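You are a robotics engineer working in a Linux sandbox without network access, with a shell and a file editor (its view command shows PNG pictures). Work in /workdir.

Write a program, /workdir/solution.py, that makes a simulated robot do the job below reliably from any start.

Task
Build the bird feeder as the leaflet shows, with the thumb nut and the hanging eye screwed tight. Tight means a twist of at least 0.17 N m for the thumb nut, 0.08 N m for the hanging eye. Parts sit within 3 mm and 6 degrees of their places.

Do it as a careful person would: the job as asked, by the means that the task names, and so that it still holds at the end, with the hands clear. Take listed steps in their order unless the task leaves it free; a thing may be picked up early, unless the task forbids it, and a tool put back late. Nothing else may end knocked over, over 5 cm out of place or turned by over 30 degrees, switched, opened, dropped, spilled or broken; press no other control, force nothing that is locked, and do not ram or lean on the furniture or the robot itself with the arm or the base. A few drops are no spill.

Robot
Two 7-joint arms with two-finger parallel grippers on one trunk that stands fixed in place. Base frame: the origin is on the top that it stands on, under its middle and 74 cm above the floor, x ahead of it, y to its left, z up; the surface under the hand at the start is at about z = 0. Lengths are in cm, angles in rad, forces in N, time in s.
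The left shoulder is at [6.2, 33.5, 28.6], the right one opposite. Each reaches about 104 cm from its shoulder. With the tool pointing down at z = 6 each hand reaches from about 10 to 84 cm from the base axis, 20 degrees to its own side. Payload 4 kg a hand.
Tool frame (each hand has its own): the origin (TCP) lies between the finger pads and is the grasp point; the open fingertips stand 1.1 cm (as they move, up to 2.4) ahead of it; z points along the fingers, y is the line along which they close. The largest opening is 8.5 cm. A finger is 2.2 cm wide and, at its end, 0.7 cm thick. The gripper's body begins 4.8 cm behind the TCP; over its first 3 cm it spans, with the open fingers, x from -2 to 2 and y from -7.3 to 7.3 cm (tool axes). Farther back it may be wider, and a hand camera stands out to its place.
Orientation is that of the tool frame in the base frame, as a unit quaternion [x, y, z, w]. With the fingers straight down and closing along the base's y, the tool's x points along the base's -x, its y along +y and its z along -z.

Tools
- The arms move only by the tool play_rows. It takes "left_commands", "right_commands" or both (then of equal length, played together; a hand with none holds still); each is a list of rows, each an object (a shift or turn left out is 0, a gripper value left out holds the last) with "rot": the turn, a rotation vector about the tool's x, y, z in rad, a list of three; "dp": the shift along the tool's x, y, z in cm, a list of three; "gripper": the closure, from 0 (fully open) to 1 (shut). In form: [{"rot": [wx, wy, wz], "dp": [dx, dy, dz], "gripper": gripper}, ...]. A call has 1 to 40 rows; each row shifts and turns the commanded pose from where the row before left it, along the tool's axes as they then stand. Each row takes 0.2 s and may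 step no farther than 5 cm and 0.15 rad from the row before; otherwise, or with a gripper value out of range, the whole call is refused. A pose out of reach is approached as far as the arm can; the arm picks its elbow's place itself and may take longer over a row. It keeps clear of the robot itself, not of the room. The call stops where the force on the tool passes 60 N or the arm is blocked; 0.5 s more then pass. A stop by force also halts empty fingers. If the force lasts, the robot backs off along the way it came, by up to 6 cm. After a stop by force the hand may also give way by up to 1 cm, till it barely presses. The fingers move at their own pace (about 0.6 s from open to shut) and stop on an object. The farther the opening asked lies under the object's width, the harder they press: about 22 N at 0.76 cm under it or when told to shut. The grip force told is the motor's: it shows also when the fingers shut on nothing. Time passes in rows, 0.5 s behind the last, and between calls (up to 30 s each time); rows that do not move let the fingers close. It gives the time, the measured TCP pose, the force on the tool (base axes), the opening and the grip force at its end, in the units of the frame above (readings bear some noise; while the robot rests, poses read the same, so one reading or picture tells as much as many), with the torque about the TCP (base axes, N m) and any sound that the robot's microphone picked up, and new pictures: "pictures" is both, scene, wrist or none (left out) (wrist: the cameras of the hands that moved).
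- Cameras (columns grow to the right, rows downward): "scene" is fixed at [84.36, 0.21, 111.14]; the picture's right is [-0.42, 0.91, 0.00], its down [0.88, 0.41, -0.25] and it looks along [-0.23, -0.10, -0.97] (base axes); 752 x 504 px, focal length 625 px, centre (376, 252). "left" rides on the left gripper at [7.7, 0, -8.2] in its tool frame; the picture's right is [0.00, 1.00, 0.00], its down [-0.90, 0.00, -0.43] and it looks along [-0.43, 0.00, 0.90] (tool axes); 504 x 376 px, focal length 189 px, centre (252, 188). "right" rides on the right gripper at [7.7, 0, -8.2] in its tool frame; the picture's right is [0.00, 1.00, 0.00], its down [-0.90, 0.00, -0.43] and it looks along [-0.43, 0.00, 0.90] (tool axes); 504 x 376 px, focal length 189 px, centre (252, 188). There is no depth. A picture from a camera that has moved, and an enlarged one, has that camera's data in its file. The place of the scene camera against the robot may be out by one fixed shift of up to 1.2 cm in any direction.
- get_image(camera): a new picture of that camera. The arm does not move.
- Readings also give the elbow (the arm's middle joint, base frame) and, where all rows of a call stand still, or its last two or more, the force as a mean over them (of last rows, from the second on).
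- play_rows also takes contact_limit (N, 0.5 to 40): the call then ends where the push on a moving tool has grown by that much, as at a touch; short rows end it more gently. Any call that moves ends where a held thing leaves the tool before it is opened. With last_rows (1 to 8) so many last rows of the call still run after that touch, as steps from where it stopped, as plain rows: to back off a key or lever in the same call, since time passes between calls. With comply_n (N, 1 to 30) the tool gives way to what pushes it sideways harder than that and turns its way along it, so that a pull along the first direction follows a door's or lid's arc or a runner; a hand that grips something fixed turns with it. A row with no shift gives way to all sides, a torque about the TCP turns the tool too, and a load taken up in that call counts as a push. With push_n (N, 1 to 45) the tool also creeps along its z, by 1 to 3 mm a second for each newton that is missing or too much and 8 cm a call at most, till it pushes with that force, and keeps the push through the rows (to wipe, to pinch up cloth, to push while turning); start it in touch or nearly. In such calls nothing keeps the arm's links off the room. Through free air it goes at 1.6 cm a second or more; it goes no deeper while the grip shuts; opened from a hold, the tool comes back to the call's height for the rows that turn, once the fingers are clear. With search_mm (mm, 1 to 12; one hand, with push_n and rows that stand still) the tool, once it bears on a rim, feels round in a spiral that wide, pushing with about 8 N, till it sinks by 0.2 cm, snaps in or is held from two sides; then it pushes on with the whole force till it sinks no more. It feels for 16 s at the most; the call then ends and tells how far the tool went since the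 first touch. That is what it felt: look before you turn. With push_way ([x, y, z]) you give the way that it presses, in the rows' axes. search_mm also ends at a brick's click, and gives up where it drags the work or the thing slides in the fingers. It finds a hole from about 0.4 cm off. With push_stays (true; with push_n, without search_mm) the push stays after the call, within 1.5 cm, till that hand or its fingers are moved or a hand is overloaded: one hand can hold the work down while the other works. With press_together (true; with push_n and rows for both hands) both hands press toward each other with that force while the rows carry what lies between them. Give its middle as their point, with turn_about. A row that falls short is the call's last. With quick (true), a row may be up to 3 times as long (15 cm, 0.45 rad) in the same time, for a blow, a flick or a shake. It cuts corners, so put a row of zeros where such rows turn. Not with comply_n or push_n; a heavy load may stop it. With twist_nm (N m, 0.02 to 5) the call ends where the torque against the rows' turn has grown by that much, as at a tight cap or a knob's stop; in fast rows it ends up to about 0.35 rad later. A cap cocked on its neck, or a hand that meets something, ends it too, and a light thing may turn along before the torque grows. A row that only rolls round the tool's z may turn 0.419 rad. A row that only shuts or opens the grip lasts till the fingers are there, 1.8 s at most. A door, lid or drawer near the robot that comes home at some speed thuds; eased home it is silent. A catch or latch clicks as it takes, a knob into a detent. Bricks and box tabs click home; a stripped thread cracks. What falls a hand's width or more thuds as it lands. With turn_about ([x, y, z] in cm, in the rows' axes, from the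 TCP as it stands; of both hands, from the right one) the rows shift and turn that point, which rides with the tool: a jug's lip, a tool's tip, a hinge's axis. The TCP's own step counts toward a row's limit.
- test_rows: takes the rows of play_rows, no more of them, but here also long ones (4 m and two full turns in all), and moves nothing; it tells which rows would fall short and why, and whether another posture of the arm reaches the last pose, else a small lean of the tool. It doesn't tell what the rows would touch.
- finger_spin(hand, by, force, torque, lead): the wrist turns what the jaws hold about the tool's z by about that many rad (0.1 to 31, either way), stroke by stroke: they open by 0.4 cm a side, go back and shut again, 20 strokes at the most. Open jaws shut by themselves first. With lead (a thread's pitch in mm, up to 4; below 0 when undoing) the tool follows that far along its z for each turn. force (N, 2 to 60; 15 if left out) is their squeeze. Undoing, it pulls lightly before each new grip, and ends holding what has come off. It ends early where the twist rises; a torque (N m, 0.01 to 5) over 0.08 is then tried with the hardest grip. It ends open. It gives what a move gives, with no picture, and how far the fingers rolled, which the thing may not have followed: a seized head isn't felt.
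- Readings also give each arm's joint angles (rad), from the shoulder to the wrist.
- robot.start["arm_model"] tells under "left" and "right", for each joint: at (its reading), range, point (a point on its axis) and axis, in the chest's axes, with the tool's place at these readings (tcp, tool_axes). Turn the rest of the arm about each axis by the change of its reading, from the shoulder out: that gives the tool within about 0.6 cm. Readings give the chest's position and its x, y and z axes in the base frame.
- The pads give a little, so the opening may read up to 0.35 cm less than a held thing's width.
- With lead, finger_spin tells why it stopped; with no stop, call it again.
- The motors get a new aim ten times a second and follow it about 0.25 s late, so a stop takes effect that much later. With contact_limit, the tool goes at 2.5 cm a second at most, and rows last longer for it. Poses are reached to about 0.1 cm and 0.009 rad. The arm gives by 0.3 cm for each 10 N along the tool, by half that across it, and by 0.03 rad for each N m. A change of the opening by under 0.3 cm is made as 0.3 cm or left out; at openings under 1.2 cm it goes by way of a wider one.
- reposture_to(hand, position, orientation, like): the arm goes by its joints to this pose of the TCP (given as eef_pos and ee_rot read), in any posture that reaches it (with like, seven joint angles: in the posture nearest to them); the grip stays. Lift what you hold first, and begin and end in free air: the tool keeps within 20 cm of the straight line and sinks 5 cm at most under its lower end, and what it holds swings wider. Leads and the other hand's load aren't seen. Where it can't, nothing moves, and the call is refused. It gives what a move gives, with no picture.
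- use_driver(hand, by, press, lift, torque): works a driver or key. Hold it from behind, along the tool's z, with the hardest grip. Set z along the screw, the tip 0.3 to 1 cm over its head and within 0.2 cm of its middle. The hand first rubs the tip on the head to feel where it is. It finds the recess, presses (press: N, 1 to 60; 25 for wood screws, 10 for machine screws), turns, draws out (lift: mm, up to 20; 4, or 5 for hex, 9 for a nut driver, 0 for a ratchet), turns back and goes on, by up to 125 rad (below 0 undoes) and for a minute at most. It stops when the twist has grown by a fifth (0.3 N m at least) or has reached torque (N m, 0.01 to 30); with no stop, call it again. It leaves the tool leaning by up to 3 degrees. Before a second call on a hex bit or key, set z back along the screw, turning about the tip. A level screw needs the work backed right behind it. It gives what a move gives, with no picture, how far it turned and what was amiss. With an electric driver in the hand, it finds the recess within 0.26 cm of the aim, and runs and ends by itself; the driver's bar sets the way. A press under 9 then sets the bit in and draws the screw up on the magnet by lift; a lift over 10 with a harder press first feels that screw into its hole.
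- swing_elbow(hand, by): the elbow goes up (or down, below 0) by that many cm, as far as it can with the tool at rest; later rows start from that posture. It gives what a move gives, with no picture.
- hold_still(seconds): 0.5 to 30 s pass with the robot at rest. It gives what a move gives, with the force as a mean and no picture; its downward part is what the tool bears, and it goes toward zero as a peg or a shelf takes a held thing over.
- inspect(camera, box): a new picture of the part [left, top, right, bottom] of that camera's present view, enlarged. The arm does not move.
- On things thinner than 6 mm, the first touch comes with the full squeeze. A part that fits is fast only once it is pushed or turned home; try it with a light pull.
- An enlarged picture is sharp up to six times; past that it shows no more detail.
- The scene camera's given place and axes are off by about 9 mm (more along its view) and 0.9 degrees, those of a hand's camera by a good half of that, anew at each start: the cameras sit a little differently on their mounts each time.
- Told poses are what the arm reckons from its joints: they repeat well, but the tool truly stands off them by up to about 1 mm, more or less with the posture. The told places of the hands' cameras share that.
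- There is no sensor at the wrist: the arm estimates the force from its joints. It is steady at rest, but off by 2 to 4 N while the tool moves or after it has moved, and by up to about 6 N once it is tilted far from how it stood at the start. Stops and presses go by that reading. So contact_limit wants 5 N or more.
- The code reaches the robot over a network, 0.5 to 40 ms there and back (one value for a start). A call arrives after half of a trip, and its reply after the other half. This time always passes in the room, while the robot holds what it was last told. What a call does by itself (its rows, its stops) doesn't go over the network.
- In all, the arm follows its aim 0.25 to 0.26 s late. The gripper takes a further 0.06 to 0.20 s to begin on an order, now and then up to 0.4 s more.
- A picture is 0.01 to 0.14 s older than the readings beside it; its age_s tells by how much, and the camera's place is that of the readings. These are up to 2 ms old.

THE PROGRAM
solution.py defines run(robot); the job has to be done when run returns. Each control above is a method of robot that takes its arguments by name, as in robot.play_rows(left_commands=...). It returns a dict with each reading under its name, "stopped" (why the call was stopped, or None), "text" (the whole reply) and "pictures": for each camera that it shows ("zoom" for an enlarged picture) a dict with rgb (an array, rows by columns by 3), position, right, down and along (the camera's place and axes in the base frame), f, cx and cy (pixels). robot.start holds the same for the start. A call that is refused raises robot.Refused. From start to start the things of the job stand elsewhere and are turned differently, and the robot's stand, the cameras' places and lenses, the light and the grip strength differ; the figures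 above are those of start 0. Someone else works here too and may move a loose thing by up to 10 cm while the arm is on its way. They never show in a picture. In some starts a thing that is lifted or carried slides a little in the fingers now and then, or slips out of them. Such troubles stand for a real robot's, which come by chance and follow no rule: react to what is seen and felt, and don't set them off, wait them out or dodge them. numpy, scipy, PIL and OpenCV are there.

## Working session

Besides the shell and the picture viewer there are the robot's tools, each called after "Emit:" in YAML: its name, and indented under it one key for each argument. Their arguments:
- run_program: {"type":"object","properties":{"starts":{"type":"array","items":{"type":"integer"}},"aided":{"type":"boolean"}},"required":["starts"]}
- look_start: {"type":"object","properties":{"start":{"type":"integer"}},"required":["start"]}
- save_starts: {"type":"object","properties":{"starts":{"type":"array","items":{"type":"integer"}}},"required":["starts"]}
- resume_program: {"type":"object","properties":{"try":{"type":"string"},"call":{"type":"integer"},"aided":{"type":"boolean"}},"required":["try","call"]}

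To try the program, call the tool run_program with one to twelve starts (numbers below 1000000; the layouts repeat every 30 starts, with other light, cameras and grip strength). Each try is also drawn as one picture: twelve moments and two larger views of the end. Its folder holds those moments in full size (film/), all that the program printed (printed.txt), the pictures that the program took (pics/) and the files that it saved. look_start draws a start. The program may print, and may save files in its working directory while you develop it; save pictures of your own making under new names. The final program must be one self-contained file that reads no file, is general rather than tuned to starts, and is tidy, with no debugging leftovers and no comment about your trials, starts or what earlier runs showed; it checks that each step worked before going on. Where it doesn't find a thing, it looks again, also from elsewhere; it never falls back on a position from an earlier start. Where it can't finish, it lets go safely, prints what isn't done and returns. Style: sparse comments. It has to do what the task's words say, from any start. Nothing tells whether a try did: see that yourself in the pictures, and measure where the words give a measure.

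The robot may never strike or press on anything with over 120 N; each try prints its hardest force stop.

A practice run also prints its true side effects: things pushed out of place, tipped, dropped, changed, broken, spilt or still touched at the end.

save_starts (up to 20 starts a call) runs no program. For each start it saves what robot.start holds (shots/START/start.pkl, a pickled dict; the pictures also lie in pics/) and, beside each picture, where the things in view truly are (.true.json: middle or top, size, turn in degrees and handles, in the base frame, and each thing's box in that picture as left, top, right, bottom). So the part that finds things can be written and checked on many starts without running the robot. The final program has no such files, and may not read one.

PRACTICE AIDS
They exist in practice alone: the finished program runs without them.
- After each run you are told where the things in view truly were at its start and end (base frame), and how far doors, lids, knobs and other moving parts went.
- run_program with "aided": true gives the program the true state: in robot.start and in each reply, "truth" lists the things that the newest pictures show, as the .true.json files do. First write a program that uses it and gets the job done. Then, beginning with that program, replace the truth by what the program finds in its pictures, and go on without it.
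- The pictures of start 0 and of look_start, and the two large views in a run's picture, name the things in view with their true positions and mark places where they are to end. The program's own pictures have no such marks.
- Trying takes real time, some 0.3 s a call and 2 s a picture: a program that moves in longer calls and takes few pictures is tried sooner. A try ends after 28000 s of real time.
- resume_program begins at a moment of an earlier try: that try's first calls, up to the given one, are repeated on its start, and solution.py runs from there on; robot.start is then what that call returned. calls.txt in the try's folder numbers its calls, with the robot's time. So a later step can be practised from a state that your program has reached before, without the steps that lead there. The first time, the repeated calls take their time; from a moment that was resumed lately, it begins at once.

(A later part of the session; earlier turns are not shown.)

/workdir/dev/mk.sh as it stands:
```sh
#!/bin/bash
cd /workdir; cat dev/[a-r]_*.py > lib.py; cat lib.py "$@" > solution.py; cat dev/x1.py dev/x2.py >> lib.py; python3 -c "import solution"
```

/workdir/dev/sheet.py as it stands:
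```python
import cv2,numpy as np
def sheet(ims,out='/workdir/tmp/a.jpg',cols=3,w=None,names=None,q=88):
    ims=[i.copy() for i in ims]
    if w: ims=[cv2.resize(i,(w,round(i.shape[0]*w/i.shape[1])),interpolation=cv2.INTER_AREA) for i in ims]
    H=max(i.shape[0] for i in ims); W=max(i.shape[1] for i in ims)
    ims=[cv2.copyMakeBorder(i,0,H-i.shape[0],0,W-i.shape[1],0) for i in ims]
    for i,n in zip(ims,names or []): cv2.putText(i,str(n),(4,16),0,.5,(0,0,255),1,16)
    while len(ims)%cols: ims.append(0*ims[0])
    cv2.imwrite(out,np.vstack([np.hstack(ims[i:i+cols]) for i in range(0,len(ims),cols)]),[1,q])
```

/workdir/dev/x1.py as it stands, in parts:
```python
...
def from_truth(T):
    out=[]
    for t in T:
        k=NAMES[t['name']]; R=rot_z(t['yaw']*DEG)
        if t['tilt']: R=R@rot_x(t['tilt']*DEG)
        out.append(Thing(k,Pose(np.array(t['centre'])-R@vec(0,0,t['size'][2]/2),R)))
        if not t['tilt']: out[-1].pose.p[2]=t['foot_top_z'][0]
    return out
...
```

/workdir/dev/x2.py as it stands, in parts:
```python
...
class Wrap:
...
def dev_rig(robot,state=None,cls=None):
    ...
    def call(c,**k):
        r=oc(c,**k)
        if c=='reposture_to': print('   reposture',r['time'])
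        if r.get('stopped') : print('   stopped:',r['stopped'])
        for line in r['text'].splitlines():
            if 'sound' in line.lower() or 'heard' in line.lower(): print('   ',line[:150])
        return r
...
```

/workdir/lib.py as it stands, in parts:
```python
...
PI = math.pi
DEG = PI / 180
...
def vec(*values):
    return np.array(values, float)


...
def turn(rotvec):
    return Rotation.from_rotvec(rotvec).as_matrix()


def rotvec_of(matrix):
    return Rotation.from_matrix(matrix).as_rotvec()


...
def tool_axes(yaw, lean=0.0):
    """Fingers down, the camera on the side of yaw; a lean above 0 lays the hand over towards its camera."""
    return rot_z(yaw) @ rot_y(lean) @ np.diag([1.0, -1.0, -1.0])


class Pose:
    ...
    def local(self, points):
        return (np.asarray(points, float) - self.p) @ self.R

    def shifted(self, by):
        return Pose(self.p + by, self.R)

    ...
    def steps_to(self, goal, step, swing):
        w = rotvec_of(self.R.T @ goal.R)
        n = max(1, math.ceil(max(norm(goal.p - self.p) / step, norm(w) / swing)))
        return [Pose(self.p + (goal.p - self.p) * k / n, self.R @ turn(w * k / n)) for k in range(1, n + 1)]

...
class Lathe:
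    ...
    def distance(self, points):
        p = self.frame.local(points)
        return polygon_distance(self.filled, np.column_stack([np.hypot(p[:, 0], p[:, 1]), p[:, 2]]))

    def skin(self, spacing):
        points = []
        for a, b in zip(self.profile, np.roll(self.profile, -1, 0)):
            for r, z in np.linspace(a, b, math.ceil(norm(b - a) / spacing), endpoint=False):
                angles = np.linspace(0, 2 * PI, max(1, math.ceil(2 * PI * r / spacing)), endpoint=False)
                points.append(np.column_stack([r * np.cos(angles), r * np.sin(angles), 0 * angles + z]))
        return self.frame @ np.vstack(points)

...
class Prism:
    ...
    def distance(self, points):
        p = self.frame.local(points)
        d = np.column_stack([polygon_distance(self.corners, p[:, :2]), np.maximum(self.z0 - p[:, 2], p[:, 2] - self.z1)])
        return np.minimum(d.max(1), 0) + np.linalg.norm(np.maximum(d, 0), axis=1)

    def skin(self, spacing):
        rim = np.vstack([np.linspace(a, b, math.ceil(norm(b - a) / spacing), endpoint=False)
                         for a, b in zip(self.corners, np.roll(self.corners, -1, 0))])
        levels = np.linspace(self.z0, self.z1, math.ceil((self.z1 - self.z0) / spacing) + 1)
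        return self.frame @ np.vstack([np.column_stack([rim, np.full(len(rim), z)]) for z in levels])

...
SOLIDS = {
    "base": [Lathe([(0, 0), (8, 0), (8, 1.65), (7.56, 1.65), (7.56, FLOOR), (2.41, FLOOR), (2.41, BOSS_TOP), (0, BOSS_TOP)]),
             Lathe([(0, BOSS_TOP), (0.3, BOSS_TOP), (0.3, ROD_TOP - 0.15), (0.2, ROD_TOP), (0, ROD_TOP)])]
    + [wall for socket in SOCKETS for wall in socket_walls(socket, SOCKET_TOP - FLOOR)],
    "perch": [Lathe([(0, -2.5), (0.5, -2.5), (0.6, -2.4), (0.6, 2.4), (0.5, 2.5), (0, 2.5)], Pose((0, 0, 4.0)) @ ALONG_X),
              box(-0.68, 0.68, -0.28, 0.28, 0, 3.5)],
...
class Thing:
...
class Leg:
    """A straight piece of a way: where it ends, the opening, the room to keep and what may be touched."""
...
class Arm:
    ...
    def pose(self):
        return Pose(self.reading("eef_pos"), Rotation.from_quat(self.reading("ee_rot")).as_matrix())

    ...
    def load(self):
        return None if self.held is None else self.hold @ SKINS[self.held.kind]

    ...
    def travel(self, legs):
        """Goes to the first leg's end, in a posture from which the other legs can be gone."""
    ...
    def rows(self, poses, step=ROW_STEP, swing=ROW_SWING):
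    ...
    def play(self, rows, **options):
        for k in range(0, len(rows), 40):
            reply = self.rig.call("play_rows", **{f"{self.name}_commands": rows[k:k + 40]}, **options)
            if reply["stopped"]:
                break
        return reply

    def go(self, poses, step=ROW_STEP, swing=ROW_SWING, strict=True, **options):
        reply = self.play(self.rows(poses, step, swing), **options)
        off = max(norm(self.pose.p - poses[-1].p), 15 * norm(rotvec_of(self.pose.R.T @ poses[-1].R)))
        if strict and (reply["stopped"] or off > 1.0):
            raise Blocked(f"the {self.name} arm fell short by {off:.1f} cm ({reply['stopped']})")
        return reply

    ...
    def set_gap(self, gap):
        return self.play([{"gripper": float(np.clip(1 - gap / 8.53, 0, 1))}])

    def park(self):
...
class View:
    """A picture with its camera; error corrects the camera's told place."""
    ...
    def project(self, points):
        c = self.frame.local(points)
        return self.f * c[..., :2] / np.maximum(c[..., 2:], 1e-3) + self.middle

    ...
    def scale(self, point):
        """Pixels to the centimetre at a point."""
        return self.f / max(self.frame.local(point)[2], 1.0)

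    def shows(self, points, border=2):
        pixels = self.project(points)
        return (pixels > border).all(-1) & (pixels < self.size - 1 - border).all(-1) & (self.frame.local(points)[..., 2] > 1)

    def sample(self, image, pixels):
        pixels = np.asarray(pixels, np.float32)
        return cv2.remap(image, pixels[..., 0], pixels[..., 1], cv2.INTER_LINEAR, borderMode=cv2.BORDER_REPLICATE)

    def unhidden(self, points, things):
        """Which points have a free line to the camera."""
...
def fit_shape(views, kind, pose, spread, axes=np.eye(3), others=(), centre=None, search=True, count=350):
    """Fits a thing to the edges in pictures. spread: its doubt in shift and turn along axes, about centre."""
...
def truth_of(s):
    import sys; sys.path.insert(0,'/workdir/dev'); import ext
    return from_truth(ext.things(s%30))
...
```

```bash
cd /workdir; cat runs/010_start1/printed.txt | head -60; ls runs/010_start1; tail -5 runs/010_start1/calls.txt; python3 -c "
import sys,glob; sys.path[:0]=['dev']
from sheet import *
sheet([cv2.imread(f) for f in sorted(glob.glob('runs/010_start1/o_*.jpg'))])"
```

```text
cal left 0.5772630334621754 [ 0.122 -1.106  0.539] [ 0.133  0.316 -0.069] [ 49.696 -10.09    0.   ] yaw 139.67 tilt [0. 0.]
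   reposture 35.6
 look perch left 0.97 [ 0.    0.05 -0.05] -0.2
  off [ 0.005  0.056 -0.034] [ 0.0022  0.0023 -0.0007] F[ 0.4 -0.5  0.3] M[ 0.02  0.28 -0.03]
  look2 0.96 [ 0.01  0.02 -0.04]
  gap 4.96 23.9 F[ 0.6  0.8 -1.3] M[ 0.06 -0.01 -0.01]
  held 0.99 [-0.06  -0.006  0.132] [-0.07 -0.31 -0.23] 4.96
  base 0.8 [0.09  0.009 0.002] [ 4.9782e+01 -1.0069e+01 -4.0000e-03] yaw 139.76 tilt [ 0.06 -0.07]
  held 0.79 [-0.015 -0.044  0.02 ] [-0.08  0.17  0.  ]
  base 0.73 [ 0.096  0.007 -0.007] [ 4.9789e+01 -1.0079e+01 -1.2000e-02] yaw 139.69 tilt [ 0.05 -0.06]
     off [-0.017  0.013 -0.048] [ 0.0013 -0.0018  0.0005]
     off [ 0.013  0.013 -0.008] [-0.001  -0.0019  0.0021]
  in [-0.03 -0.01 -0.03] F[0.7 1.1 2.5] M[-0.12  0.   -0.04]
  seated? 0.91 [-0.489 -0.017  0.001] 6.6
  after 0.94 [-0.094  0.041 -0.04 ] 0.1 t 59.7
   reposture 83.6
cal right 0.3947182160713852 [-0.384  0.145  0.164] [ 0.398  0.262 -0.005] [ 49.702 -10.059   0.   ] yaw 139.69 tilt [0. 0.]
 look perch right 0.94 [ 0.04 -0.03 -0.06] 0.1
  off [0.011 0.043 0.083] [-0.0024  0.0015  0.001 ] F[ 1.  -0.2  0.8] M[-0.03  0.16  0.03]
  look2 0.95 [-0.   -0.01 -0.03]
  gap 4.96 23.3 F[ 1.  -0.3  0.8] M[0.03 0.09 0.02]
  held 0.88 [-0.046 -0.027  0.023] [ 0.28 -0.6   0.2 ] 4.96
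   reposture 118.2
  base 0.75 [ 0.01  -0.068 -0.012] [ 4.9711e+01 -1.0127e+01 -1.4000e-02] yaw 139.67 tilt [-0.01 -0.03]
  held 0.82 [-0.001 -0.029  0.031] [ 0.31 -0.24 -0.05]
  base 0.71 [ 0.014 -0.066 -0.007] [ 4.9716e+01 -1.0124e+01 -9.0000e-03] yaw 139.68 tilt [-0.01 -0.02]
     off [ 0.056 -0.026 -0.142] [0.0037 0.0081 0.0001]
     off [-0.104  0.084  0.048] [ 0.0027 -0.0017  0.0019]
     off [ 0.026 -0.086  0.008] [-0.0073  0.0003 -0.0086]
  in [ 0.   -0.   -0.04] F[-2.2  0.9  4.5] M[-0.23  0.33 -0.2 ]
  seated? 0.84 [-0.037  0.762  0.063] 11.3
  after 0.85 [0.041 0.083 0.004] 0.0 t 129.4
 look perch right 0.92 [ 0.06 -0.03 -0.03] 0.2
  off [0.069 0.005 0.016] [0.0005 0.0024 0.0003] F[0.4 0.6 0. ] M[-0.22  0.32  0.06]
  look2 0.93 [-0.03  0.02 -0.04]
  gap 4.96 23.5 F[-0.3  1.   1.2] M[-0.24  0.17 -0.07]
  held 0.99 [-0.136 -0.01  -0.039] [-0.06 -0.37 -0.32] 4.96
  base 0.76 [0.001 0.039 0.02 ] [ 4.9709e+01 -1.0022e+01  1.4000e-02] yaw 139.64 tilt [-0.    0.05]
  held 0.91 [ 0.486 -0.008 -0.271] [0.4  8.04 0.18]
  base 0.76 [-0.003  0.044  0.007] [ 4.9706e+01 -1.0016e+01  3.0000e-03] yaw 139.63 tilt [-0.01  0.03]
     off [ 0.043 -0.036  0.137] [ 0.0029 -0.0017 -0.0024]
     off [-0.057  0.034 -0.063] [ 0.0012 -0.0007 -0.0008]
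     off [0.023 0.054 0.037] [-0.0002 -0.0022 -0.0011]
   stopped: stopped in row 4 (right hand): the force on the tool changed by as much as was asked; the commanded pose now lies on the row's line, as far along as the tool got
  in [ 0.05 -0.01  1.37] F[ 0.7 -0.2  2.8] M[-0.18  0.23  0.07]
   stopped: stopped in row 3 (right hand): it sank and bears again, or is held from two sides; the commanded pose is now the measured one
time: 165.1
left_eef_pos: [22.36, 65.07, 42.07]
left_ee_rot: [0.861, -0.508, 0.0, -0.001]
left_force: [1.4, 0.0, -1.0]
left_mean force: [1.42, 0.03, -1.07]
left_moment: [-0.04, 0.12, -0.12]
left_finger_gap: 5.97
left_finger_force: 0.0
left_joint angles: [-0.103, 0.183, 1.248, 1.407, -0.175, 1.672, 2.393]
left_elbow: [14.1, 34.8, 69.79]
right_eef_pos: [50.11, -16.9, 5.15]
right_ee_rot: [0.71, -0.65
  searched [-0.07 -0.21 -0.3 ] F[-0.3 -1.1  4.3] M[-0.29  0.04 -0.12]
  seated? 0.83 [ 0.021 -0.323  0.001] 2.9
calls.txt
film
film.png
o_perch121.jpg
o_perch147.jpg
o_perch52.jpg
pics
printed.txt
solution.py
109 165.1 s play_rows
110 165.1 s inspect
111 166.2 s play_rows
112 167.5 s play_rows
113 167.5 s inspect
```

View /workdir/tmp/a.jpg

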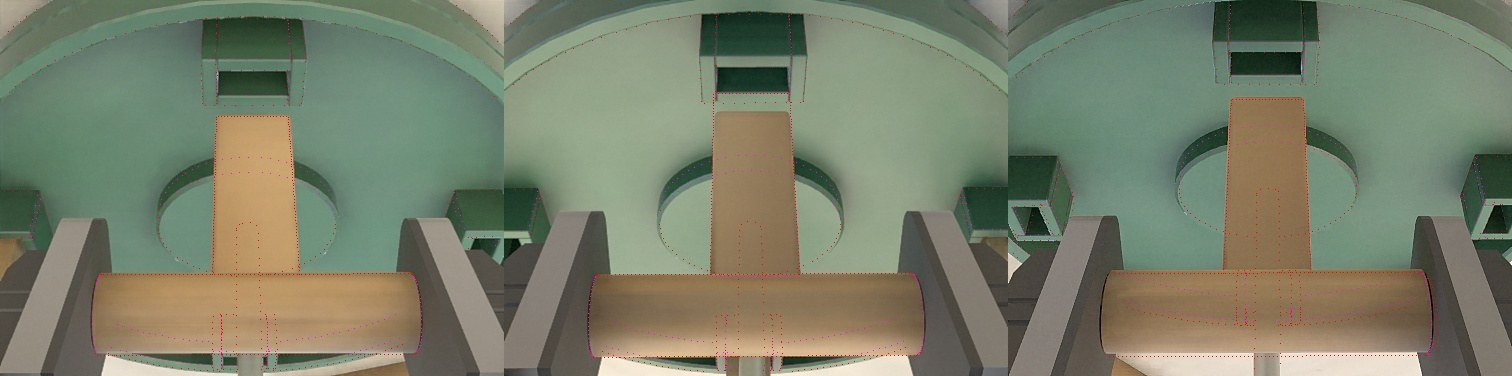

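```bash
cd /workdir; cat > dev/t3.py <<'E'
def run(robot):
    rig=dev_rig(robot); T=robot.start['truth']; rig.things+=from_truth(T['things'] if isinstance(T,dict) else T)
    a=rig.arms['right']; rig.arms['left'].park()
    goal=Pose((50,-17,30),tool_axes(-PI/2,22*DEG)); a.travel([Leg(goal)])
    def pr(tag,g): print(f'{tag:10s}',np.round(a.pose.p-g.p,3),np.round(rotvec_of(a.pose.R@g.R.T)*1000,1),rig.state['time'])
    def wait(g,n=3):
        for k in range(n): rig.call('hold_still',seconds=.5); pr('  wait',g)
    pr('travel',goal); wait(goal)
    for k in range(3): a.go([goal]); pr('fix',goal); wait(goal,1)
    for k in range(3): a.play([{}]); pr('zero',goal)
    for d in ((0,0,-5),(0,0,-1),(.1,0,0),(0,.05,0),(0,0,-1)):
        goal=goal.shifted(vec(*d)); a.go([goal]); pr(f'go{d}',goal); wait(goal,2)
    for d in ((0,0,5),(0,0,-5),(2,0,0),(0,0,-1)):
        goal=goal.shifted(vec(*d)); a.play(a.rows([goal],.5)+[{}]*3); pr(f'slow{d}',goal); wait(goal,1)
    for d in ((0,0,-1),(0,0,-1),(0,0,-1)):
        goal=goal.shifted(vec(*d)); a.play(a.rows([goal],.2),contact_limit=7); pr(f'cl{d}',goal); wait(goal,1)
    print('raw rows')
    for k in range(6):
        g=a.pose; a.play([{'dp':(a.pose.R.T@vec(.03,0,0)).tolist()}]); pr('  .03',g)
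E
dev/mk.sh dev/x1.py dev/x2.py dev/t3.py
```

```text
(no output)
```

Emit:
run_program:
  starts: [1]
  aided: true

```text
start 1: the program ran to its end; ended at 63 s after 51 calls; force stops 0; side effects: none; picture: runs/011_start1/film.png
truly, at the start (base frame, cm): feeder base middle [49.7, -10.1, 11.3], turned 140.0 degrees; perch middle [63.1, 0.8, 2.3], turned -61.0 degrees; perch middle [82.4, -33.8, 2.3], turned -155.0 degrees; perch middle [65.8, -20.3, 3.5], turned -144.0 degrees; perch middle [78.4, -12.9, 2.3], turned 132.0 degrees; seed cone middle [21.1, 0.9, 1.4], turned 28.0 degrees; port ring middle [33.1, 12.1, 1.6], turned -143.0 degrees; seed tube middle [43.7, -28.3, 2.8], turned 136.0 degrees; port ring middle [29.9, 23.3, 1.6], turned -75.0 degrees; seed tube middle [41.6, 6.1, 2.8], turned 128.0 degrees; feeder roof middle [64.9, -42.6, 2.3], turned -79.0 degrees; thumb nut middle [40.0, -2.0, 0.8], turned 122.0 degrees; hanging eye middle [73.9, -5.5, 0.8], turned 173.0 degrees; leaflet middle [37.8, -47.8, 13.3], turned 126.0 degrees; perch holder middle [62.1, -20.8, 1.1], turned 119.0 degrees
truly, at the end (base frame, cm): feeder base middle [49.7, -10.1, 11.3], turned 140.0 degrees; perch middle [63.1, 0.8, 2.3], turned -61.0 degrees; perch middle [82.4, -33.8, 2.3], turned -155.0 degrees; perch middle [65.8, -20.3, 3.5], turned -144.0 degrees; perch middle [78.4, -12.9, 2.3], turned 132.0 degrees; seed cone middle [21.1, 0.9, 1.4], turned 28.0 degrees; port ring middle [33.1, 12.1, 1.6], turned -143.0 degrees; seed tube middle [43.7, -28.3, 2.8], turned 136.0 degrees; port ring middle [29.9, 23.3, 1.6], turned -75.0 degrees; seed tube middle [41.6, 6.1, 2.8], turned 128.0 degrees; feeder roof middle [64.9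, -42.6, 2.3], turned -79.0 degrees; thumb nut middle [40.0, -2.0, 0.8], turned 122.0 degrees; hanging eye middle [73.9, -5.5, 0.8], turned 173.0 degrees; perch holder middle [62.1, -20.8, 1.1], turned 119.0 degrees; leaflet middle [37.8, -47.8, 13.3], turned 126.0 degrees
  0.09] [-2.8 -1.4 -7.5] 11.4
  wait     [-0.01 -0.03  0.01] [-2.8 -2.  -4.7] 12.4
  wait     [-0.01 -0.03  0.02] [-2.8 -2.  -4.7] 13.5
  wait     [-0.01 -0.03  0.02] [-2.8 -2.  -4.7] 14.5
fix        [-0.01 -0.05  0.  ] [ 6.1 -3.6  3.6] 15.2
  wait     [ 0.   -0.04  0.01] [ 6.1 -3.6  3.6] 16.3
fix        [0.03 0.11 0.05] [-1.1  6.4  4.1] 17.0
  wait     [0.03 0.09 0.03] [-1.1  6.4  4.1] 18.0
fix        [-0.01 -0.09 -0.01] [-2.8 -2.  -4.7] 18.8
  wait     [-0.02 -0.07  0.  ] [-2.8 -2.  -4.7] 19.8
zero       [-0.02 -0.07  0.  ] [-2.8 -2.  -4.7] 20.5
zero       [-0.02 -0.07  0.  ] [-2.8 -2.  -4.7] 21.2
zero       [-0.02 -0.07  0.  ] [-2.8 -2.  -4.7] 22.0
go(0, 0, -5) [-0.06  0.11 -0.07] [-1.1 -0.8 -3. ] 22.9
  wait     [-0.06  0.01 -0.07] [-1.1  1.9 -2.5] 23.9
  wait     [-0.06  0.01 -0.06] [-1.1  1.9 -2.5] 25.0
go(0, 0, -1) [0.07 0.01 0.11] [-2.8 -1.3  6.9] 25.7
  wait     [-0.01  0.04  0.06] [-1.1  0.3  5.8] 26.7
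  wait     [-0.01  0.04  0.05] [-1.1  0.3  5.8] 27.8
go(0.1, 0, 0) [ 0.02 -0.01 -0.03] [ 7.5 -1.1 -1.7] 28.5
  wait     [ 0.01 -0.02 -0.01] [ 7.5 -1.1 -1.7] 29.5
  wait     [ 0.01 -0.02 -0.01] [ 7.5 -1.1 -1.7] 30.6
go(0, 0.05, 0) [ 0.01 -0.02  0.  ] [-1.1 -0.8 -3. ] 31.3
  wait     [ 0.   -0.02  0.  ] [-1.1 -0.8 -3. ] 32.3
  wait     [ 0.   -0.02 -0.01] [-1.1 -0.8 -3. ] 33.4
go(0, 0, -1) [ 0.03 -0.01  0.  ] [-1.1 -0.8 -3. ] 34.1
  wait     [ 0.03 -0.01  0.05] [-1.1 -0.8 -3. ] 35.1
  wait     [ 0.03 -0.01  0.04] [-1.1 -0.8 -3. ] 36.2
slow(0, 0, 5) [ 0.03  0.03 -0.05] [-1.1  0.3  5.8] 39.3
  wait     [ 0.03  0.03 -0.06] [-1.1  0.3  5.8] 40.3
slow(0, 0, -5) [-0.02  0.07  0.  ] [-1.1  1.9 -2.5] 43.5
  wait     [-0.01  0.07  0.01] [-1.1  1.9 -2.5] 44.5
slow(2, 0, 0) [0.02 0.   0.01] [-1.1  1.9 -2.5] 46.6
  wait     [0.02 0.   0.03] [-1.1  1.9 -2.5] 47.6
slow(0, 0, -1) [ 0.01  0.02 -0.02] [-2.5  1.7  6.1] 49.4
  wait     [ 0.01  0.02 -0.01] [-2.5  1.7  6.1] 50.4
cl(0, 0, -1) [ 0.01 -0.03 -0.05] [ 7.5 -0.6 -4.4] 52.0
  wait     [ 0.02 -0.03 -0.01] [ 6.1  0.3 -1.4] 53.0
cl(0, 0, -1) [ 0.02  0.03 -0.08] [-1.1  1.9 -2.5] 54.5
  wait     [ 0.02  0.01 -0.05] [-1.1 -0.8 -3. ] 55.5
cl(0, 0, -1) [-0.02  0.02  0.02] [-1.1 -0.8 -3. ] 57.1
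  wait     [-0.02  0.02  0.04] [-1.1 -0.8 -3. ] 58.1
raw rows
  .03      [ 0.    0.   -0.01] [0. 0. 0.] 58.8
  .03      [ 0.12 -0.01 -0.02] [0. 0. 0.] 59.6
  .03      [0.   0.01 0.  ] [0. 0. 0.] 60.3
  .03      [0. 0. 0.] [0. 0. 0.] 61.0
  .03      [ 0.08 -0.02  0.  ] [0. 0. 0.] 61.8
  .03      [ 0.    0.   -0.01] [0. 0. 0.] 62.5
```

```bash
cd /workdir; head -32 $(ls -d runs/* | tail -1)/printed.txt
```

```text
travel     [-0.02 -0.02  0.09] [-2.8 -1.4 -7.5] 11.4
  wait     [-0.01 -0.03  0.01] [-2.8 -2.  -4.7] 12.4
  wait     [-0.01 -0.03  0.02] [-2.8 -2.  -4.7] 13.5
  wait     [-0.01 -0.03  0.02] [-2.8 -2.  -4.7] 14.5
fix        [-0.01 -0.05  0.  ] [ 6.1 -3.6  3.6] 15.2
  wait     [ 0.   -0.04  0.01] [ 6.1 -3.6  3.6] 16.3
fix        [0.03 0.11 0.05] [-1.1  6.4  4.1] 17.0
  wait     [0.03 0.09 0.03] [-1.1  6.4  4.1] 18.0
fix        [-0.01 -0.09 -0.01] [-2.8 -2.  -4.7] 18.8
  wait     [-0.02 -0.07  0.  ] [-2.8 -2.  -4.7] 19.8
zero       [-0.02 -0.07  0.  ] [-2.8 -2.  -4.7] 20.5
zero       [-0.02 -0.07  0.  ] [-2.8 -2.  -4.7] 21.2
zero       [-0.02 -0.07  0.  ] [-2.8 -2.  -4.7] 22.0
go(0, 0, -5) [-0.06  0.11 -0.07] [-1.1 -0.8 -3. ] 22.9
  wait     [-0.06  0.01 -0.07] [-1.1  1.9 -2.5] 23.9
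  wait     [-0.06  0.01 -0.06] [-1.1  1.9 -2.5] 25.0
go(0, 0, -1) [0.07 0.01 0.11] [-2.8 -1.3  6.9] 25.7
  wait     [-0.01  0.04  0.06] [-1.1  0.3  5.8] 26.7
  wait     [-0.01  0.04  0.05] [-1.1  0.3  5.8] 27.8
go(0.1, 0, 0) [ 0.02 -0.01 -0.03] [ 7.5 -1.1 -1.7] 28.5
  wait     [ 0.01 -0.02 -0.01] [ 7.5 -1.1 -1.7] 29.5
  wait     [ 0.01 -0.02 -0.01] [ 7.5 -1.1 -1.7] 30.6
go(0, 0.05, 0) [ 0.01 -0.02  0.  ] [-1.1 -0.8 -3. ] 31.3
  wait     [ 0.   -0.02  0.  ] [-1.1 -0.8 -3. ] 32.3
  wait     [ 0.   -0.02 -0.01] [-1.1 -0.8 -3. ] 33.4
go(0, 0, -1) [ 0.03 -0.01  0.  ] [-1.1 -0.8 -3. ] 34.1
  wait     [ 0.03 -0.01  0.05] [-1.1 -0.8 -3. ] 35.1
  wait     [ 0.03 -0.01  0.04] [-1.1 -0.8 -3. ] 36.2
slow(0, 0, 5) [ 0.03  0.03 -0.05] [-1.1  0.3  5.8] 39.3
  wait     [ 0.03  0.03 -0.06] [-1.1  0.3  5.8] 40.3
slow(0, 0, -5) [-0.02  0.07  0.  ] [-1.1  1.9 -2.5] 43.5
  wait     [-0.01  0.07  0.01] [-1.1  1.9 -2.5] 44.5
```

```bash
cd /workdir; cat > dev/t3.py <<'E'
def run(robot):
    rig=dev_rig(robot); T=robot.start['truth']; rig.things+=from_truth(T['things'] if isinstance(T,dict) else T)
    a=rig.arms['right']; aim=[a.pose]
    def pr(tag): g=aim[0]; print(f'{tag:6s}',np.round(a.pose.p-g.p,2),np.round(rotvec_of(a.pose.R@g.R.T)*1000,0),np.round(a.pose.p,2),np.round(g.p,2))
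    def go(goal,**k):
        rows=[];last=aim[0]
        for p in last.steps_to(goal,4,.14): rows.append({"dp": last.local(p.p).tolist(), "rot": rotvec_of(last.R.T @ p.R).tolist()}); last=p
        aim[0]=goal; a.play(rows+[{}]*3,**k); pr('go')
    r=np.random.default_rng(0); c=Pose((55,-30,38),tool_axes(PI))
    for k in range(9): go(Pose(c.p+r.uniform(-4,4,3),turn(r.uniform(-.3,.3,3))@c.R))
    g=Pose((55.03,-25.04,40.02),tool_axes(2.5,.3)); rig.call('reposture_to',hand='right',position=g.p.tolist(),orientation=Rotation.from_matrix(g.R).as_quat().tolist()); aim[0]=g; pr('rep')
    for k in range(5): go(Pose(c.p+r.uniform(-4,4,3),turn(r.uniform(-.3,.3,3))@c.R))
    print('contact limit')
    for k in range(3): go(aim[0].shifted(r.uniform(-2,2,3)),contact_limit=9)
    rig.call('hold_still',seconds=5); pr('hold'); a.set_gap(3); pr('gap')
    for k in range(4): go(Pose(c.p+r.uniform(-4,4,3),turn(r.uniform(-.3,.3,3))@c.R))
E
dev/mk.sh dev/x1.py dev/x2.py dev/t3.py
```

```text
(no output)
```

Emit:
run_program:
  starts: [1]
  aided: true

```text
start 1: the program ran to its end; ended at 48 s after 24 calls; force stops 0; side effects: none; picture: runs/012_start1/film.png
truly, at the start (base frame, cm): feeder base middle [49.7, -10.1, 11.3], turned 140.0 degrees; perch middle [63.1, 0.8, 2.3], turned -61.0 degrees; perch middle [82.4, -33.8, 2.3], turned -155.0 degrees; perch middle [65.8, -20.3, 3.5], turned -144.0 degrees; perch middle [78.4, -12.9, 2.3], turned 132.0 degrees; seed cone middle [21.1, 0.9, 1.4], turned 28.0 degrees; port ring middle [33.1, 12.1, 1.6], turned -143.0 degrees; seed tube middle [43.7, -28.3, 2.8], turned 136.0 degrees; port ring middle [29.9, 23.3, 1.6], turned -75.0 degrees; seed tube middle [41.6, 6.1, 2.8], turned 128.0 degrees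; feeder roof middle [64.9, -42.6, 2.3], turned -79.0 degrees; thumb nut middle [40.0, -2.0, 0.8], turned 122.0 degrees; hanging eye middle [73.9, -5.5, 0.8], turned 173.0 degrees; leaflet middle [37.8, -47.8, 13.3], turned 126.0 degrees; perch holder middle [62.1, -20.8, 1.1], turned 119.0 degrees
truly, at the end (base frame, cm): feeder base middle [49.7, -10.1, 11.3], turned 140.0 degrees; perch middle [63.1, 0.8, 2.3], turned -61.0 degrees; perch middle [82.4, -33.8, 2.3], turned -155.0 degrees; perch middle [65.8, -20.3, 3.5], turned -144.0 degrees; perch middle [78.4, -12.9, 2.3], turned 132.0 degrees; seed cone middle [21.1, 0.9, 1.4], turned 28.0 degrees; port ring middle [33.1, 12.1, 1.6], turned -143.0 degrees; seed tube middle [43.7, -28.3, 2.8], turned 136.0 degrees; port ring middle [29.9, 23.3, 1.6], turned -75.0 degrees; seed tube middle [41.6, 6.1, 2.8], turned 128.0 degrees; feeder roof middle [64.9, -42.6, 2.3], turned -79.0 degrees; thumb nut middle [40.0, -2.0, 0.8], turned 122.0 degrees; hanging eye middle [73.9, -5.5, 0.8], turned 173.0 degrees; perch holder middle [62.1, -20.8, 1.1], turned 119.0 degrees; leaflet middle [37.8, -47.8, 13.3], turned 126.0 degrees
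go     [0.   0.02 0.02] [-0.  1. -4.] [ 56.1  -31.82  34.35] [ 56.1  -31.84  34.33]
go     [0.03 0.01 0.01] [-0.  2.  2.] [ 55.88 -28.15  38.36] [ 55.85 -28.16  38.35]
go     [-0.92  2.59 -0.65] [ 197.  -28. -171.] [ 56.94 -31.14  39.19] [ 57.86 -33.73  39.84]
go     [-0.14  4.34 -0.03] [ 197.  -22. -175.] [ 53.26 -26.28  34.2 ] [ 53.4  -30.62  34.23]
go     [-0.52  2.48 -0.21] [ 198.  -23. -170.] [ 55.4  -28.45  41.77] [ 55.92 -30.93  41.98]
go     [-0.32  3.66 -0.02] [ 201.  -25. -170.] [ 56.19 -27.23  35.06] [ 56.51 -30.89  35.08]
go     [0.15 2.58 0.6 ] [ 197.  -24. -172.] [ 55.04 -24.3   42.07] [ 54.89 -26.88  41.47]
go     [-0.4   3.42 -0.21] [ 192.  -24. -170.] [ 55.35 -27.88  36.92] [ 55.75 -31.3   37.13]
go     [0.2  3.42 0.52] [ 197.  -25. -175.] [ 51.87 -23.92  40.82] [ 51.67 -27.34  40.3 ]
   reposture 19.7
rep    [-0.06 -0.03  0.02] [ 0. -1. -2.] [ 54.97 -25.07  40.04] [ 55.03 -25.04  40.02]
go     [-0.02 -0.02  0.03] [-1. -3.  1.] [ 53.67 -32.82  37.63] [ 53.69 -32.8   37.6 ]
go     [ 0.02  0.02 -0.02] [-2.  1. -1.] [ 54.26 -32.39  34.71] [ 54.24 -32.41  34.73]
go     [-0.05  0.04  0.02] [-0. -3. -1.] [ 52.55 -26.42  36.94] [ 52.6  -26.46  36.92]
go     [-0.   -0.04  0.02] [ 1. -2.  0.] [ 54.52 -26.4   38.02] [ 54.52 -26.36  38.  ]
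go     [ 0.04 -0.03 -0.04] [-1.  0. -1.] [ 58.63 -30.35  40.02] [ 58.59 -30.32  40.06]
contact limit
go     [ 0.02 -0.01  0.  ] [-1.  0. -1.] [ 58.27 -29.39  40.91] [ 58.25 -29.38  40.91]
go     [ 0.01 -0.05  0.03] [-1.  0. -1.] [ 59.99 -30.97  41.85] [ 59.98 -30.92  41.82]
go     [0.   0.07 0.01] [-1.  0. -1.] [ 61.69 -28.98  39.89] [ 61.69 -29.05  39.88]
hold   [ 0.01  0.05 -0.02] [-1.  0. -1.] [ 61.7  -29.    39.86] [ 61.69 -29.05  39.88]
gap    [ 0.01  0.04 -0.03] [-1.  0. -1.] [ 61.7  -29.01  39.85] [ 61.69 -29.05  39.88]
go     [ 2.9  -2.24 -1.43] [ 178. -193.  -54.] [ 60.81 -28.39  40.23] [ 57.91 -26.15  41.66]
go     [ 3.84 -1.16 -2.02] [ 178. -194.  -54.] [ 61.42 -31.32  33.84] [ 57.58 -30.16  35.86]
go     [ 2.76 -1.94 -2.68] [ 178. -192.  -55.] [ 58.07 -32.4   38.77] [ 55.31 -30.46  41.45]
go     [ 4.39 -0.47 -2.82] [ 176. -194.  -51.] [ 55.62 -28.72  31.31] [ 51.23 -28.25  34.13]
```

```bash
cd /workdir; python3 -c "
import sys,glob; sys.path[:0]=['dev']
from sheet import *
sheet([cv2.imread(f'shots/{s}/pics/000_scene.png') for s in range(0,20)],cols=5,w=380,names=range(20))
sheet([cv2.imread(f'shots/{s}/pics/000_scene.png') for s in range(20,40)],out='tmp/b.jpg',cols=5,w=380,names=range(20,40))"
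```

```text
(no output)
```

View /workdir/tmp/a.jpg

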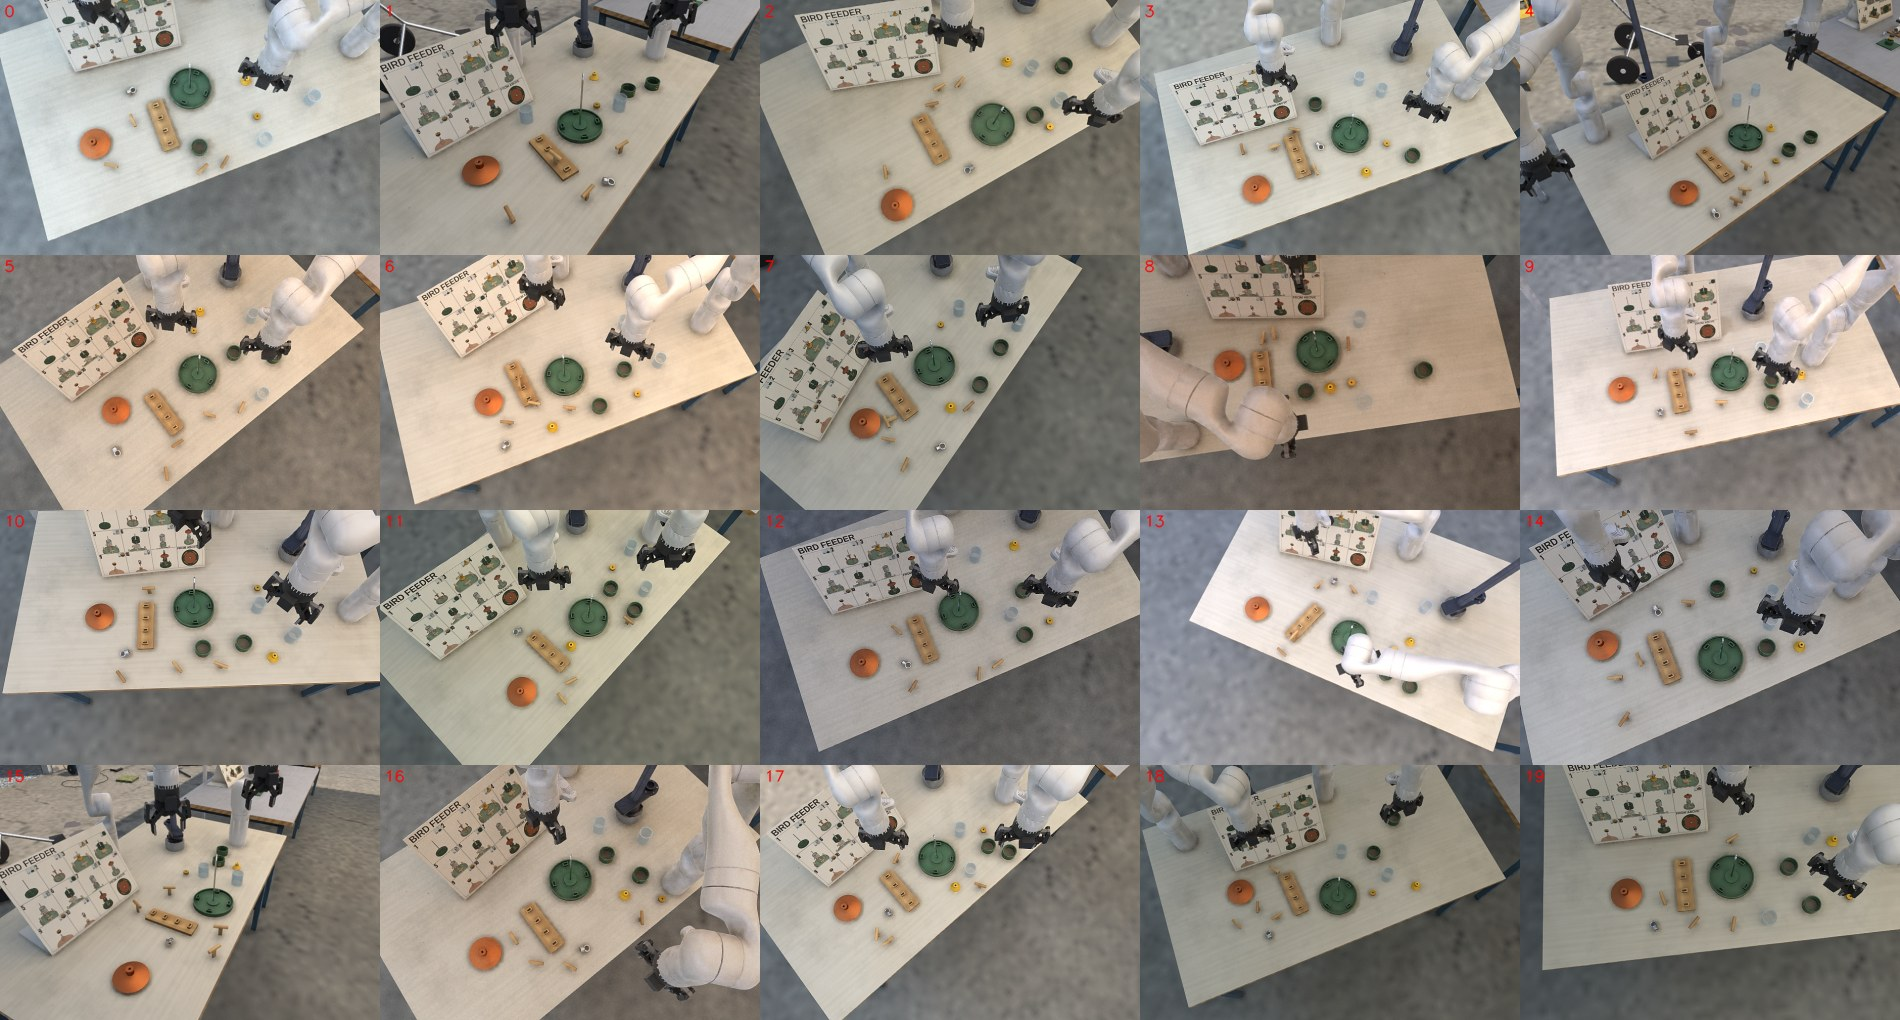

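View /workdir/tmp/b.jpg

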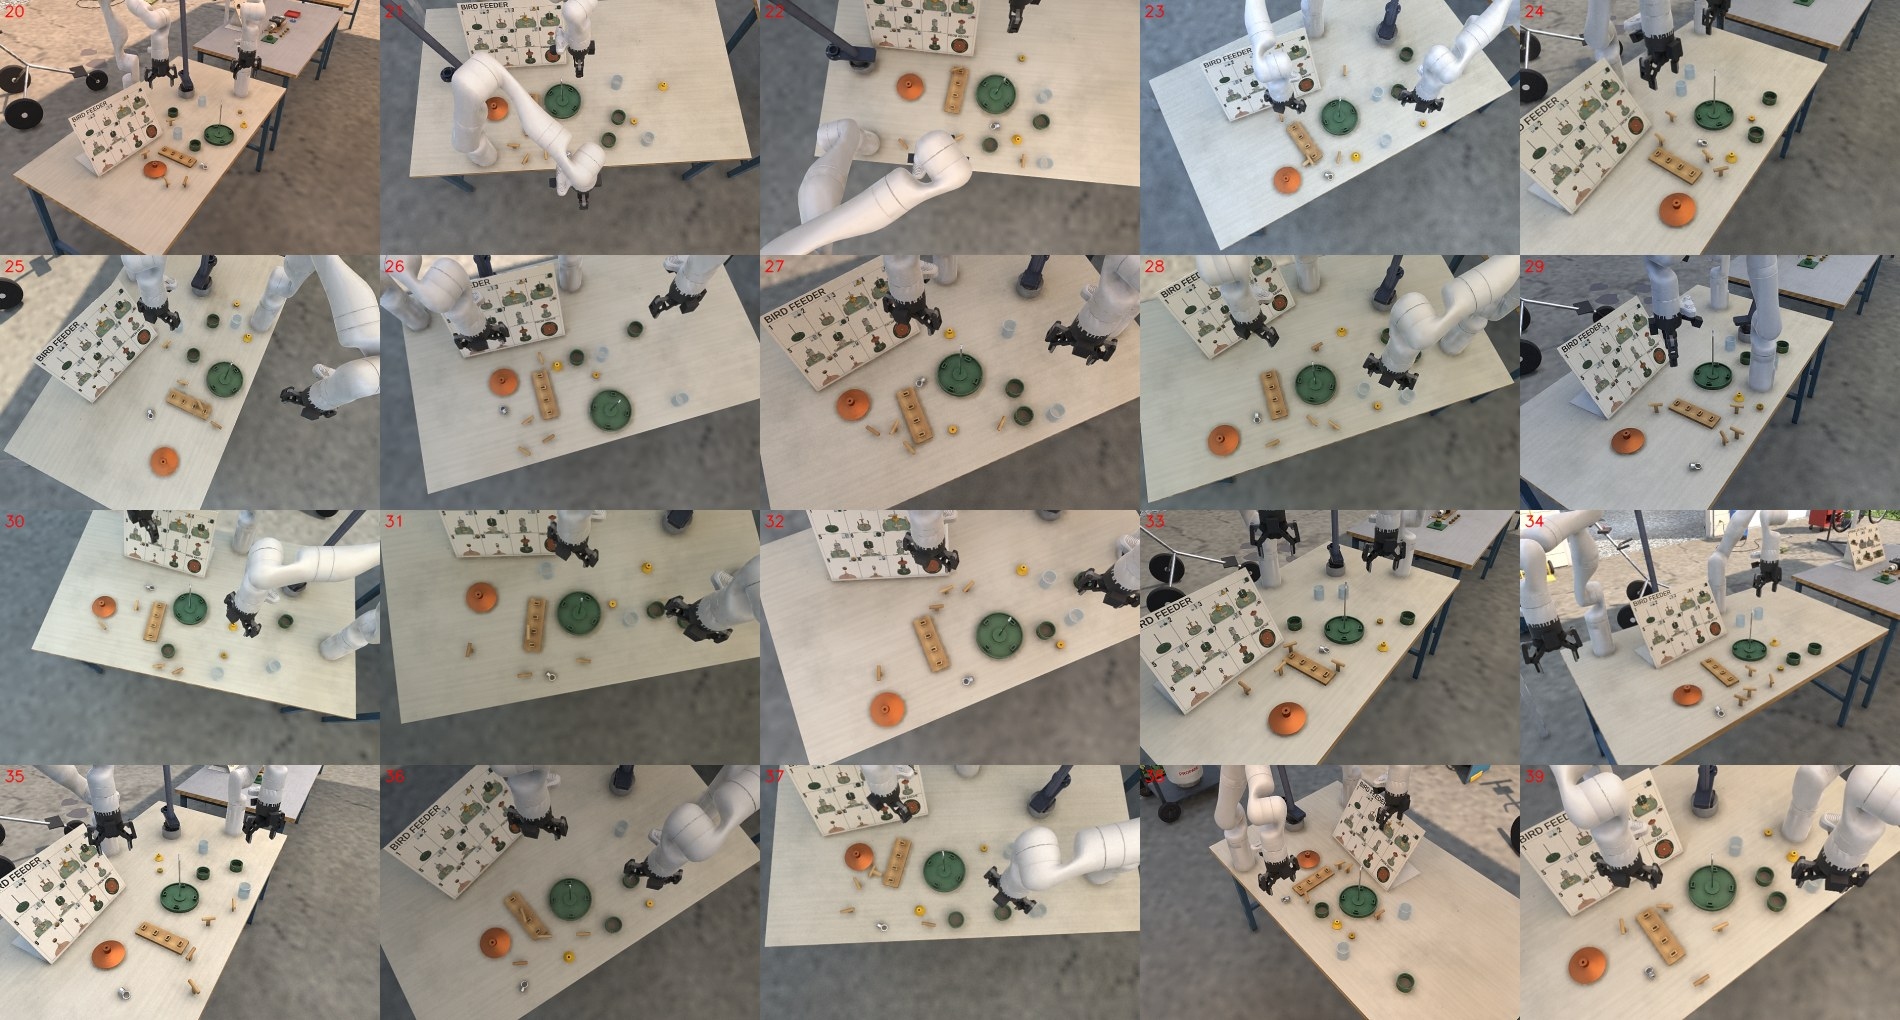

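```bash
cd /workdir; cat > tmp/col.py <<'E'
import sys; sys.path[:0]=['/workdir','/workdir/dev']
from lib import *; from sheet import *
import glob,collections
S=collections.defaultdict(list)
def feat(c,w): 
    x=np.log((c+4)/(w+4)); return np.column_stack([x[:,0]-x[:,1],x[:,2]-x[:,1],x[:,1]])
def collect(v,T,err,tag):
    r=np.random.default_rng(0); P=np.array([t.centre for t in T if t.kind!='leaflet']); w=r.dirichlet(np.ones(len(P))*.15,600)@P; w[:,2]=0
    ok=v.shows(w)&(np.min([t.distance(w,3) for t in T],0)>2); w=w[ok]; w=w[v.unhidden(w,T)]
    if len(w)<30: return
    c=v.sample(v.smooth,v.project(w)[None])[0]; W=np.median(c,0); S['table'].append(feat(c,W)); S['W'+tag].append(W)
    for t in T:
        if t.kind=='leaflet' or not v.shows(t.centre,15) or v.scale(t.centre)<3: continue
        f=fit_shape([v],t.kind,t.pose,[err,err,.05,.003,.003,.03],count=120)
        if f.support<.55: continue
        p=f.pose@np.vstack([s.skin(.35) for s in SOLIDS[t.kind][:1 if t.kind in('base','holder') else 2]]); p=p[r.permutation(len(p))[:300]]; p=p[v.shows(p)]; p=p[v.unhidden(p,[Thing(t.kind,f.pose)])]
        if len(p)<10: continue
        px=v.project(p); px=px+(px.mean(0)-px)*(.0 if t.kind in('ring',) else .15)
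        S[t.kind].append(feat(v.sample(v.smooth,px[None])[0],W))
for s in range(40):
    st=pickle.load(open(f'shots/{s}/start.pkl','rb')); T=truth_of(s)
    for c in ('scene','left','right'): collect(View(st['pictures'][c]),T,.8,c)
pickle.dump(dict(S),open('tmp/col.pkl','wb'))
E
time python3 tmp/col.py; cat > tmp/col2.py <<'E'
import pickle,numpy as np,cv2
S=pickle.load(open('tmp/col.pkl','rb'))
C=dict(table=(128,128,128),base=(0,140,0),ring=(0,255,0),roof=(0,80,255),cone=(0,220,255),nut=(0,130,160),perch=(200,0,200),holder=(120,0,120),tube=(255,160,0),eye=(0,0,0))
im=np.full((700,1500,3),255,np.uint8)
for g in np.arange(-2,2,.2):
    cv2.line(im,(int(250+g*400),0),(int(250+g*400),700),(230,)*3); cv2.line(im,(0,int(170-g*330)),(1500,int(170-g*330)),(230,)*3)
for k,col in C.items():
    X=np.vstack(S[k]); M=np.array([np.median(x,0) for x in S[k]])
    print(k,len(M),'all',np.round(np.percentile(X,[10,50,90],0).T,2).tolist(),'meds',np.round(np.percentile(M,[3,97],0).T,2).tolist())
    for a,b,l in X[np.random.permutation(len(X))[:1200]]:
        cv2.circle(im,(int(250+a*400),int(170-b*330)),1,col,-1); cv2.circle(im,(int(1350+l*250),int(170-b*330)),1,col,-1)
for c in('scene','left','right'): print(c,np.percentile(S['W'+c],[0,50,100],0).round().tolist())
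cv2.imwrite('tmp/a.jpg',im)
E
python3 tmp/col2.py
```

```text
table 120 all [[-0.01, 0.0, 0.01], [-0.01, -0.0, 0.01], [-0.09, 0.0, 0.04]] meds [[-0.0, 0.0], [-0.0, 0.0], [-0.0, 0.0]]
base 117 all [[-0.41, -0.32, -0.23], [-0.2, -0.16, -0.12], [-0.97, -0.65, -0.53]] meds [[-0.41, -0.24], [-0.18, -0.13], [-0.72, -0.55]]
ring 160 all [[-0.31, -0.14, -0.02], [-0.22, -0.14, -0.06], [-1.28, -0.81, -0.4]] meds [[-0.24, -0.07], [-0.18, -0.08], [-1.06, -0.61]]
roof 94 all [[0.37, 0.49, 0.57], [-0.52, -0.36, -0.16], [-0.99, -0.64, -0.46]] meds [[0.41, 0.54], [-0.46, -0.23], [-0.81, -0.51]]
cone 81 all [[0.15, 0.2, 0.24], [-1.24, -0.92, -0.59], [-0.41, -0.21, -0.07]] meds [[0.15, 0.23], [-1.08, -0.66], [-0.31, -0.15]]
nut 74 all [[0.1, 0.19, 0.25], [-0.98, -0.69, -0.42], [-0.69, -0.25, 0.0]] meds [[0.09, 0.24], [-0.82, -0.44], [-0.64, 0.04]]
perch 364 all [[0.08, 0.15, 0.21], [-0.3, -0.21, -0.09], [-0.72, -0.35, -0.16]] meds [[0.05, 0.19], [-0.28, -0.06], [-0.64, -0.17]]
holder 108 all [[0.16, 0.19, 0.24], [-0.33, -0.27, -0.21], [-0.84, -0.37, -0.27]] meds [[0.16, 0.23], [-0.31, -0.22], [-0.72, -0.28]]
tube 108 all [[-0.12, -0.08, -0.04], [0.04, 0.07, 0.11], [-0.25, -0.14, -0.04]] meds [[-0.12, -0.04], [0.04, 0.11], [-0.3, -0.05]]
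eye 89 all [[-0.06, -0.02, 0.02], [-0.01, 0.05, 0.12], [-0.57, -0.26, 0.01]] meds [[-0.05, 0.01], [-0.01, 0.11], [-0.45, -0.08]]
scene [[148.0, 145.0, 128.0], [190.0, 180.0, 164.0], [233.0, 219.0, 211.0]]
left [[147.0, 149.0, 134.0], [195.0, 185.0, 170.0], [238.0, 229.0, 211.0]]
right [[139.0, 140.0, 130.0], [192.0, 181.0, 164.0], [249.0, 218.0, 207.0]]
real	1m7.755s
user	2m5.515s
sys	0m0.228s
```

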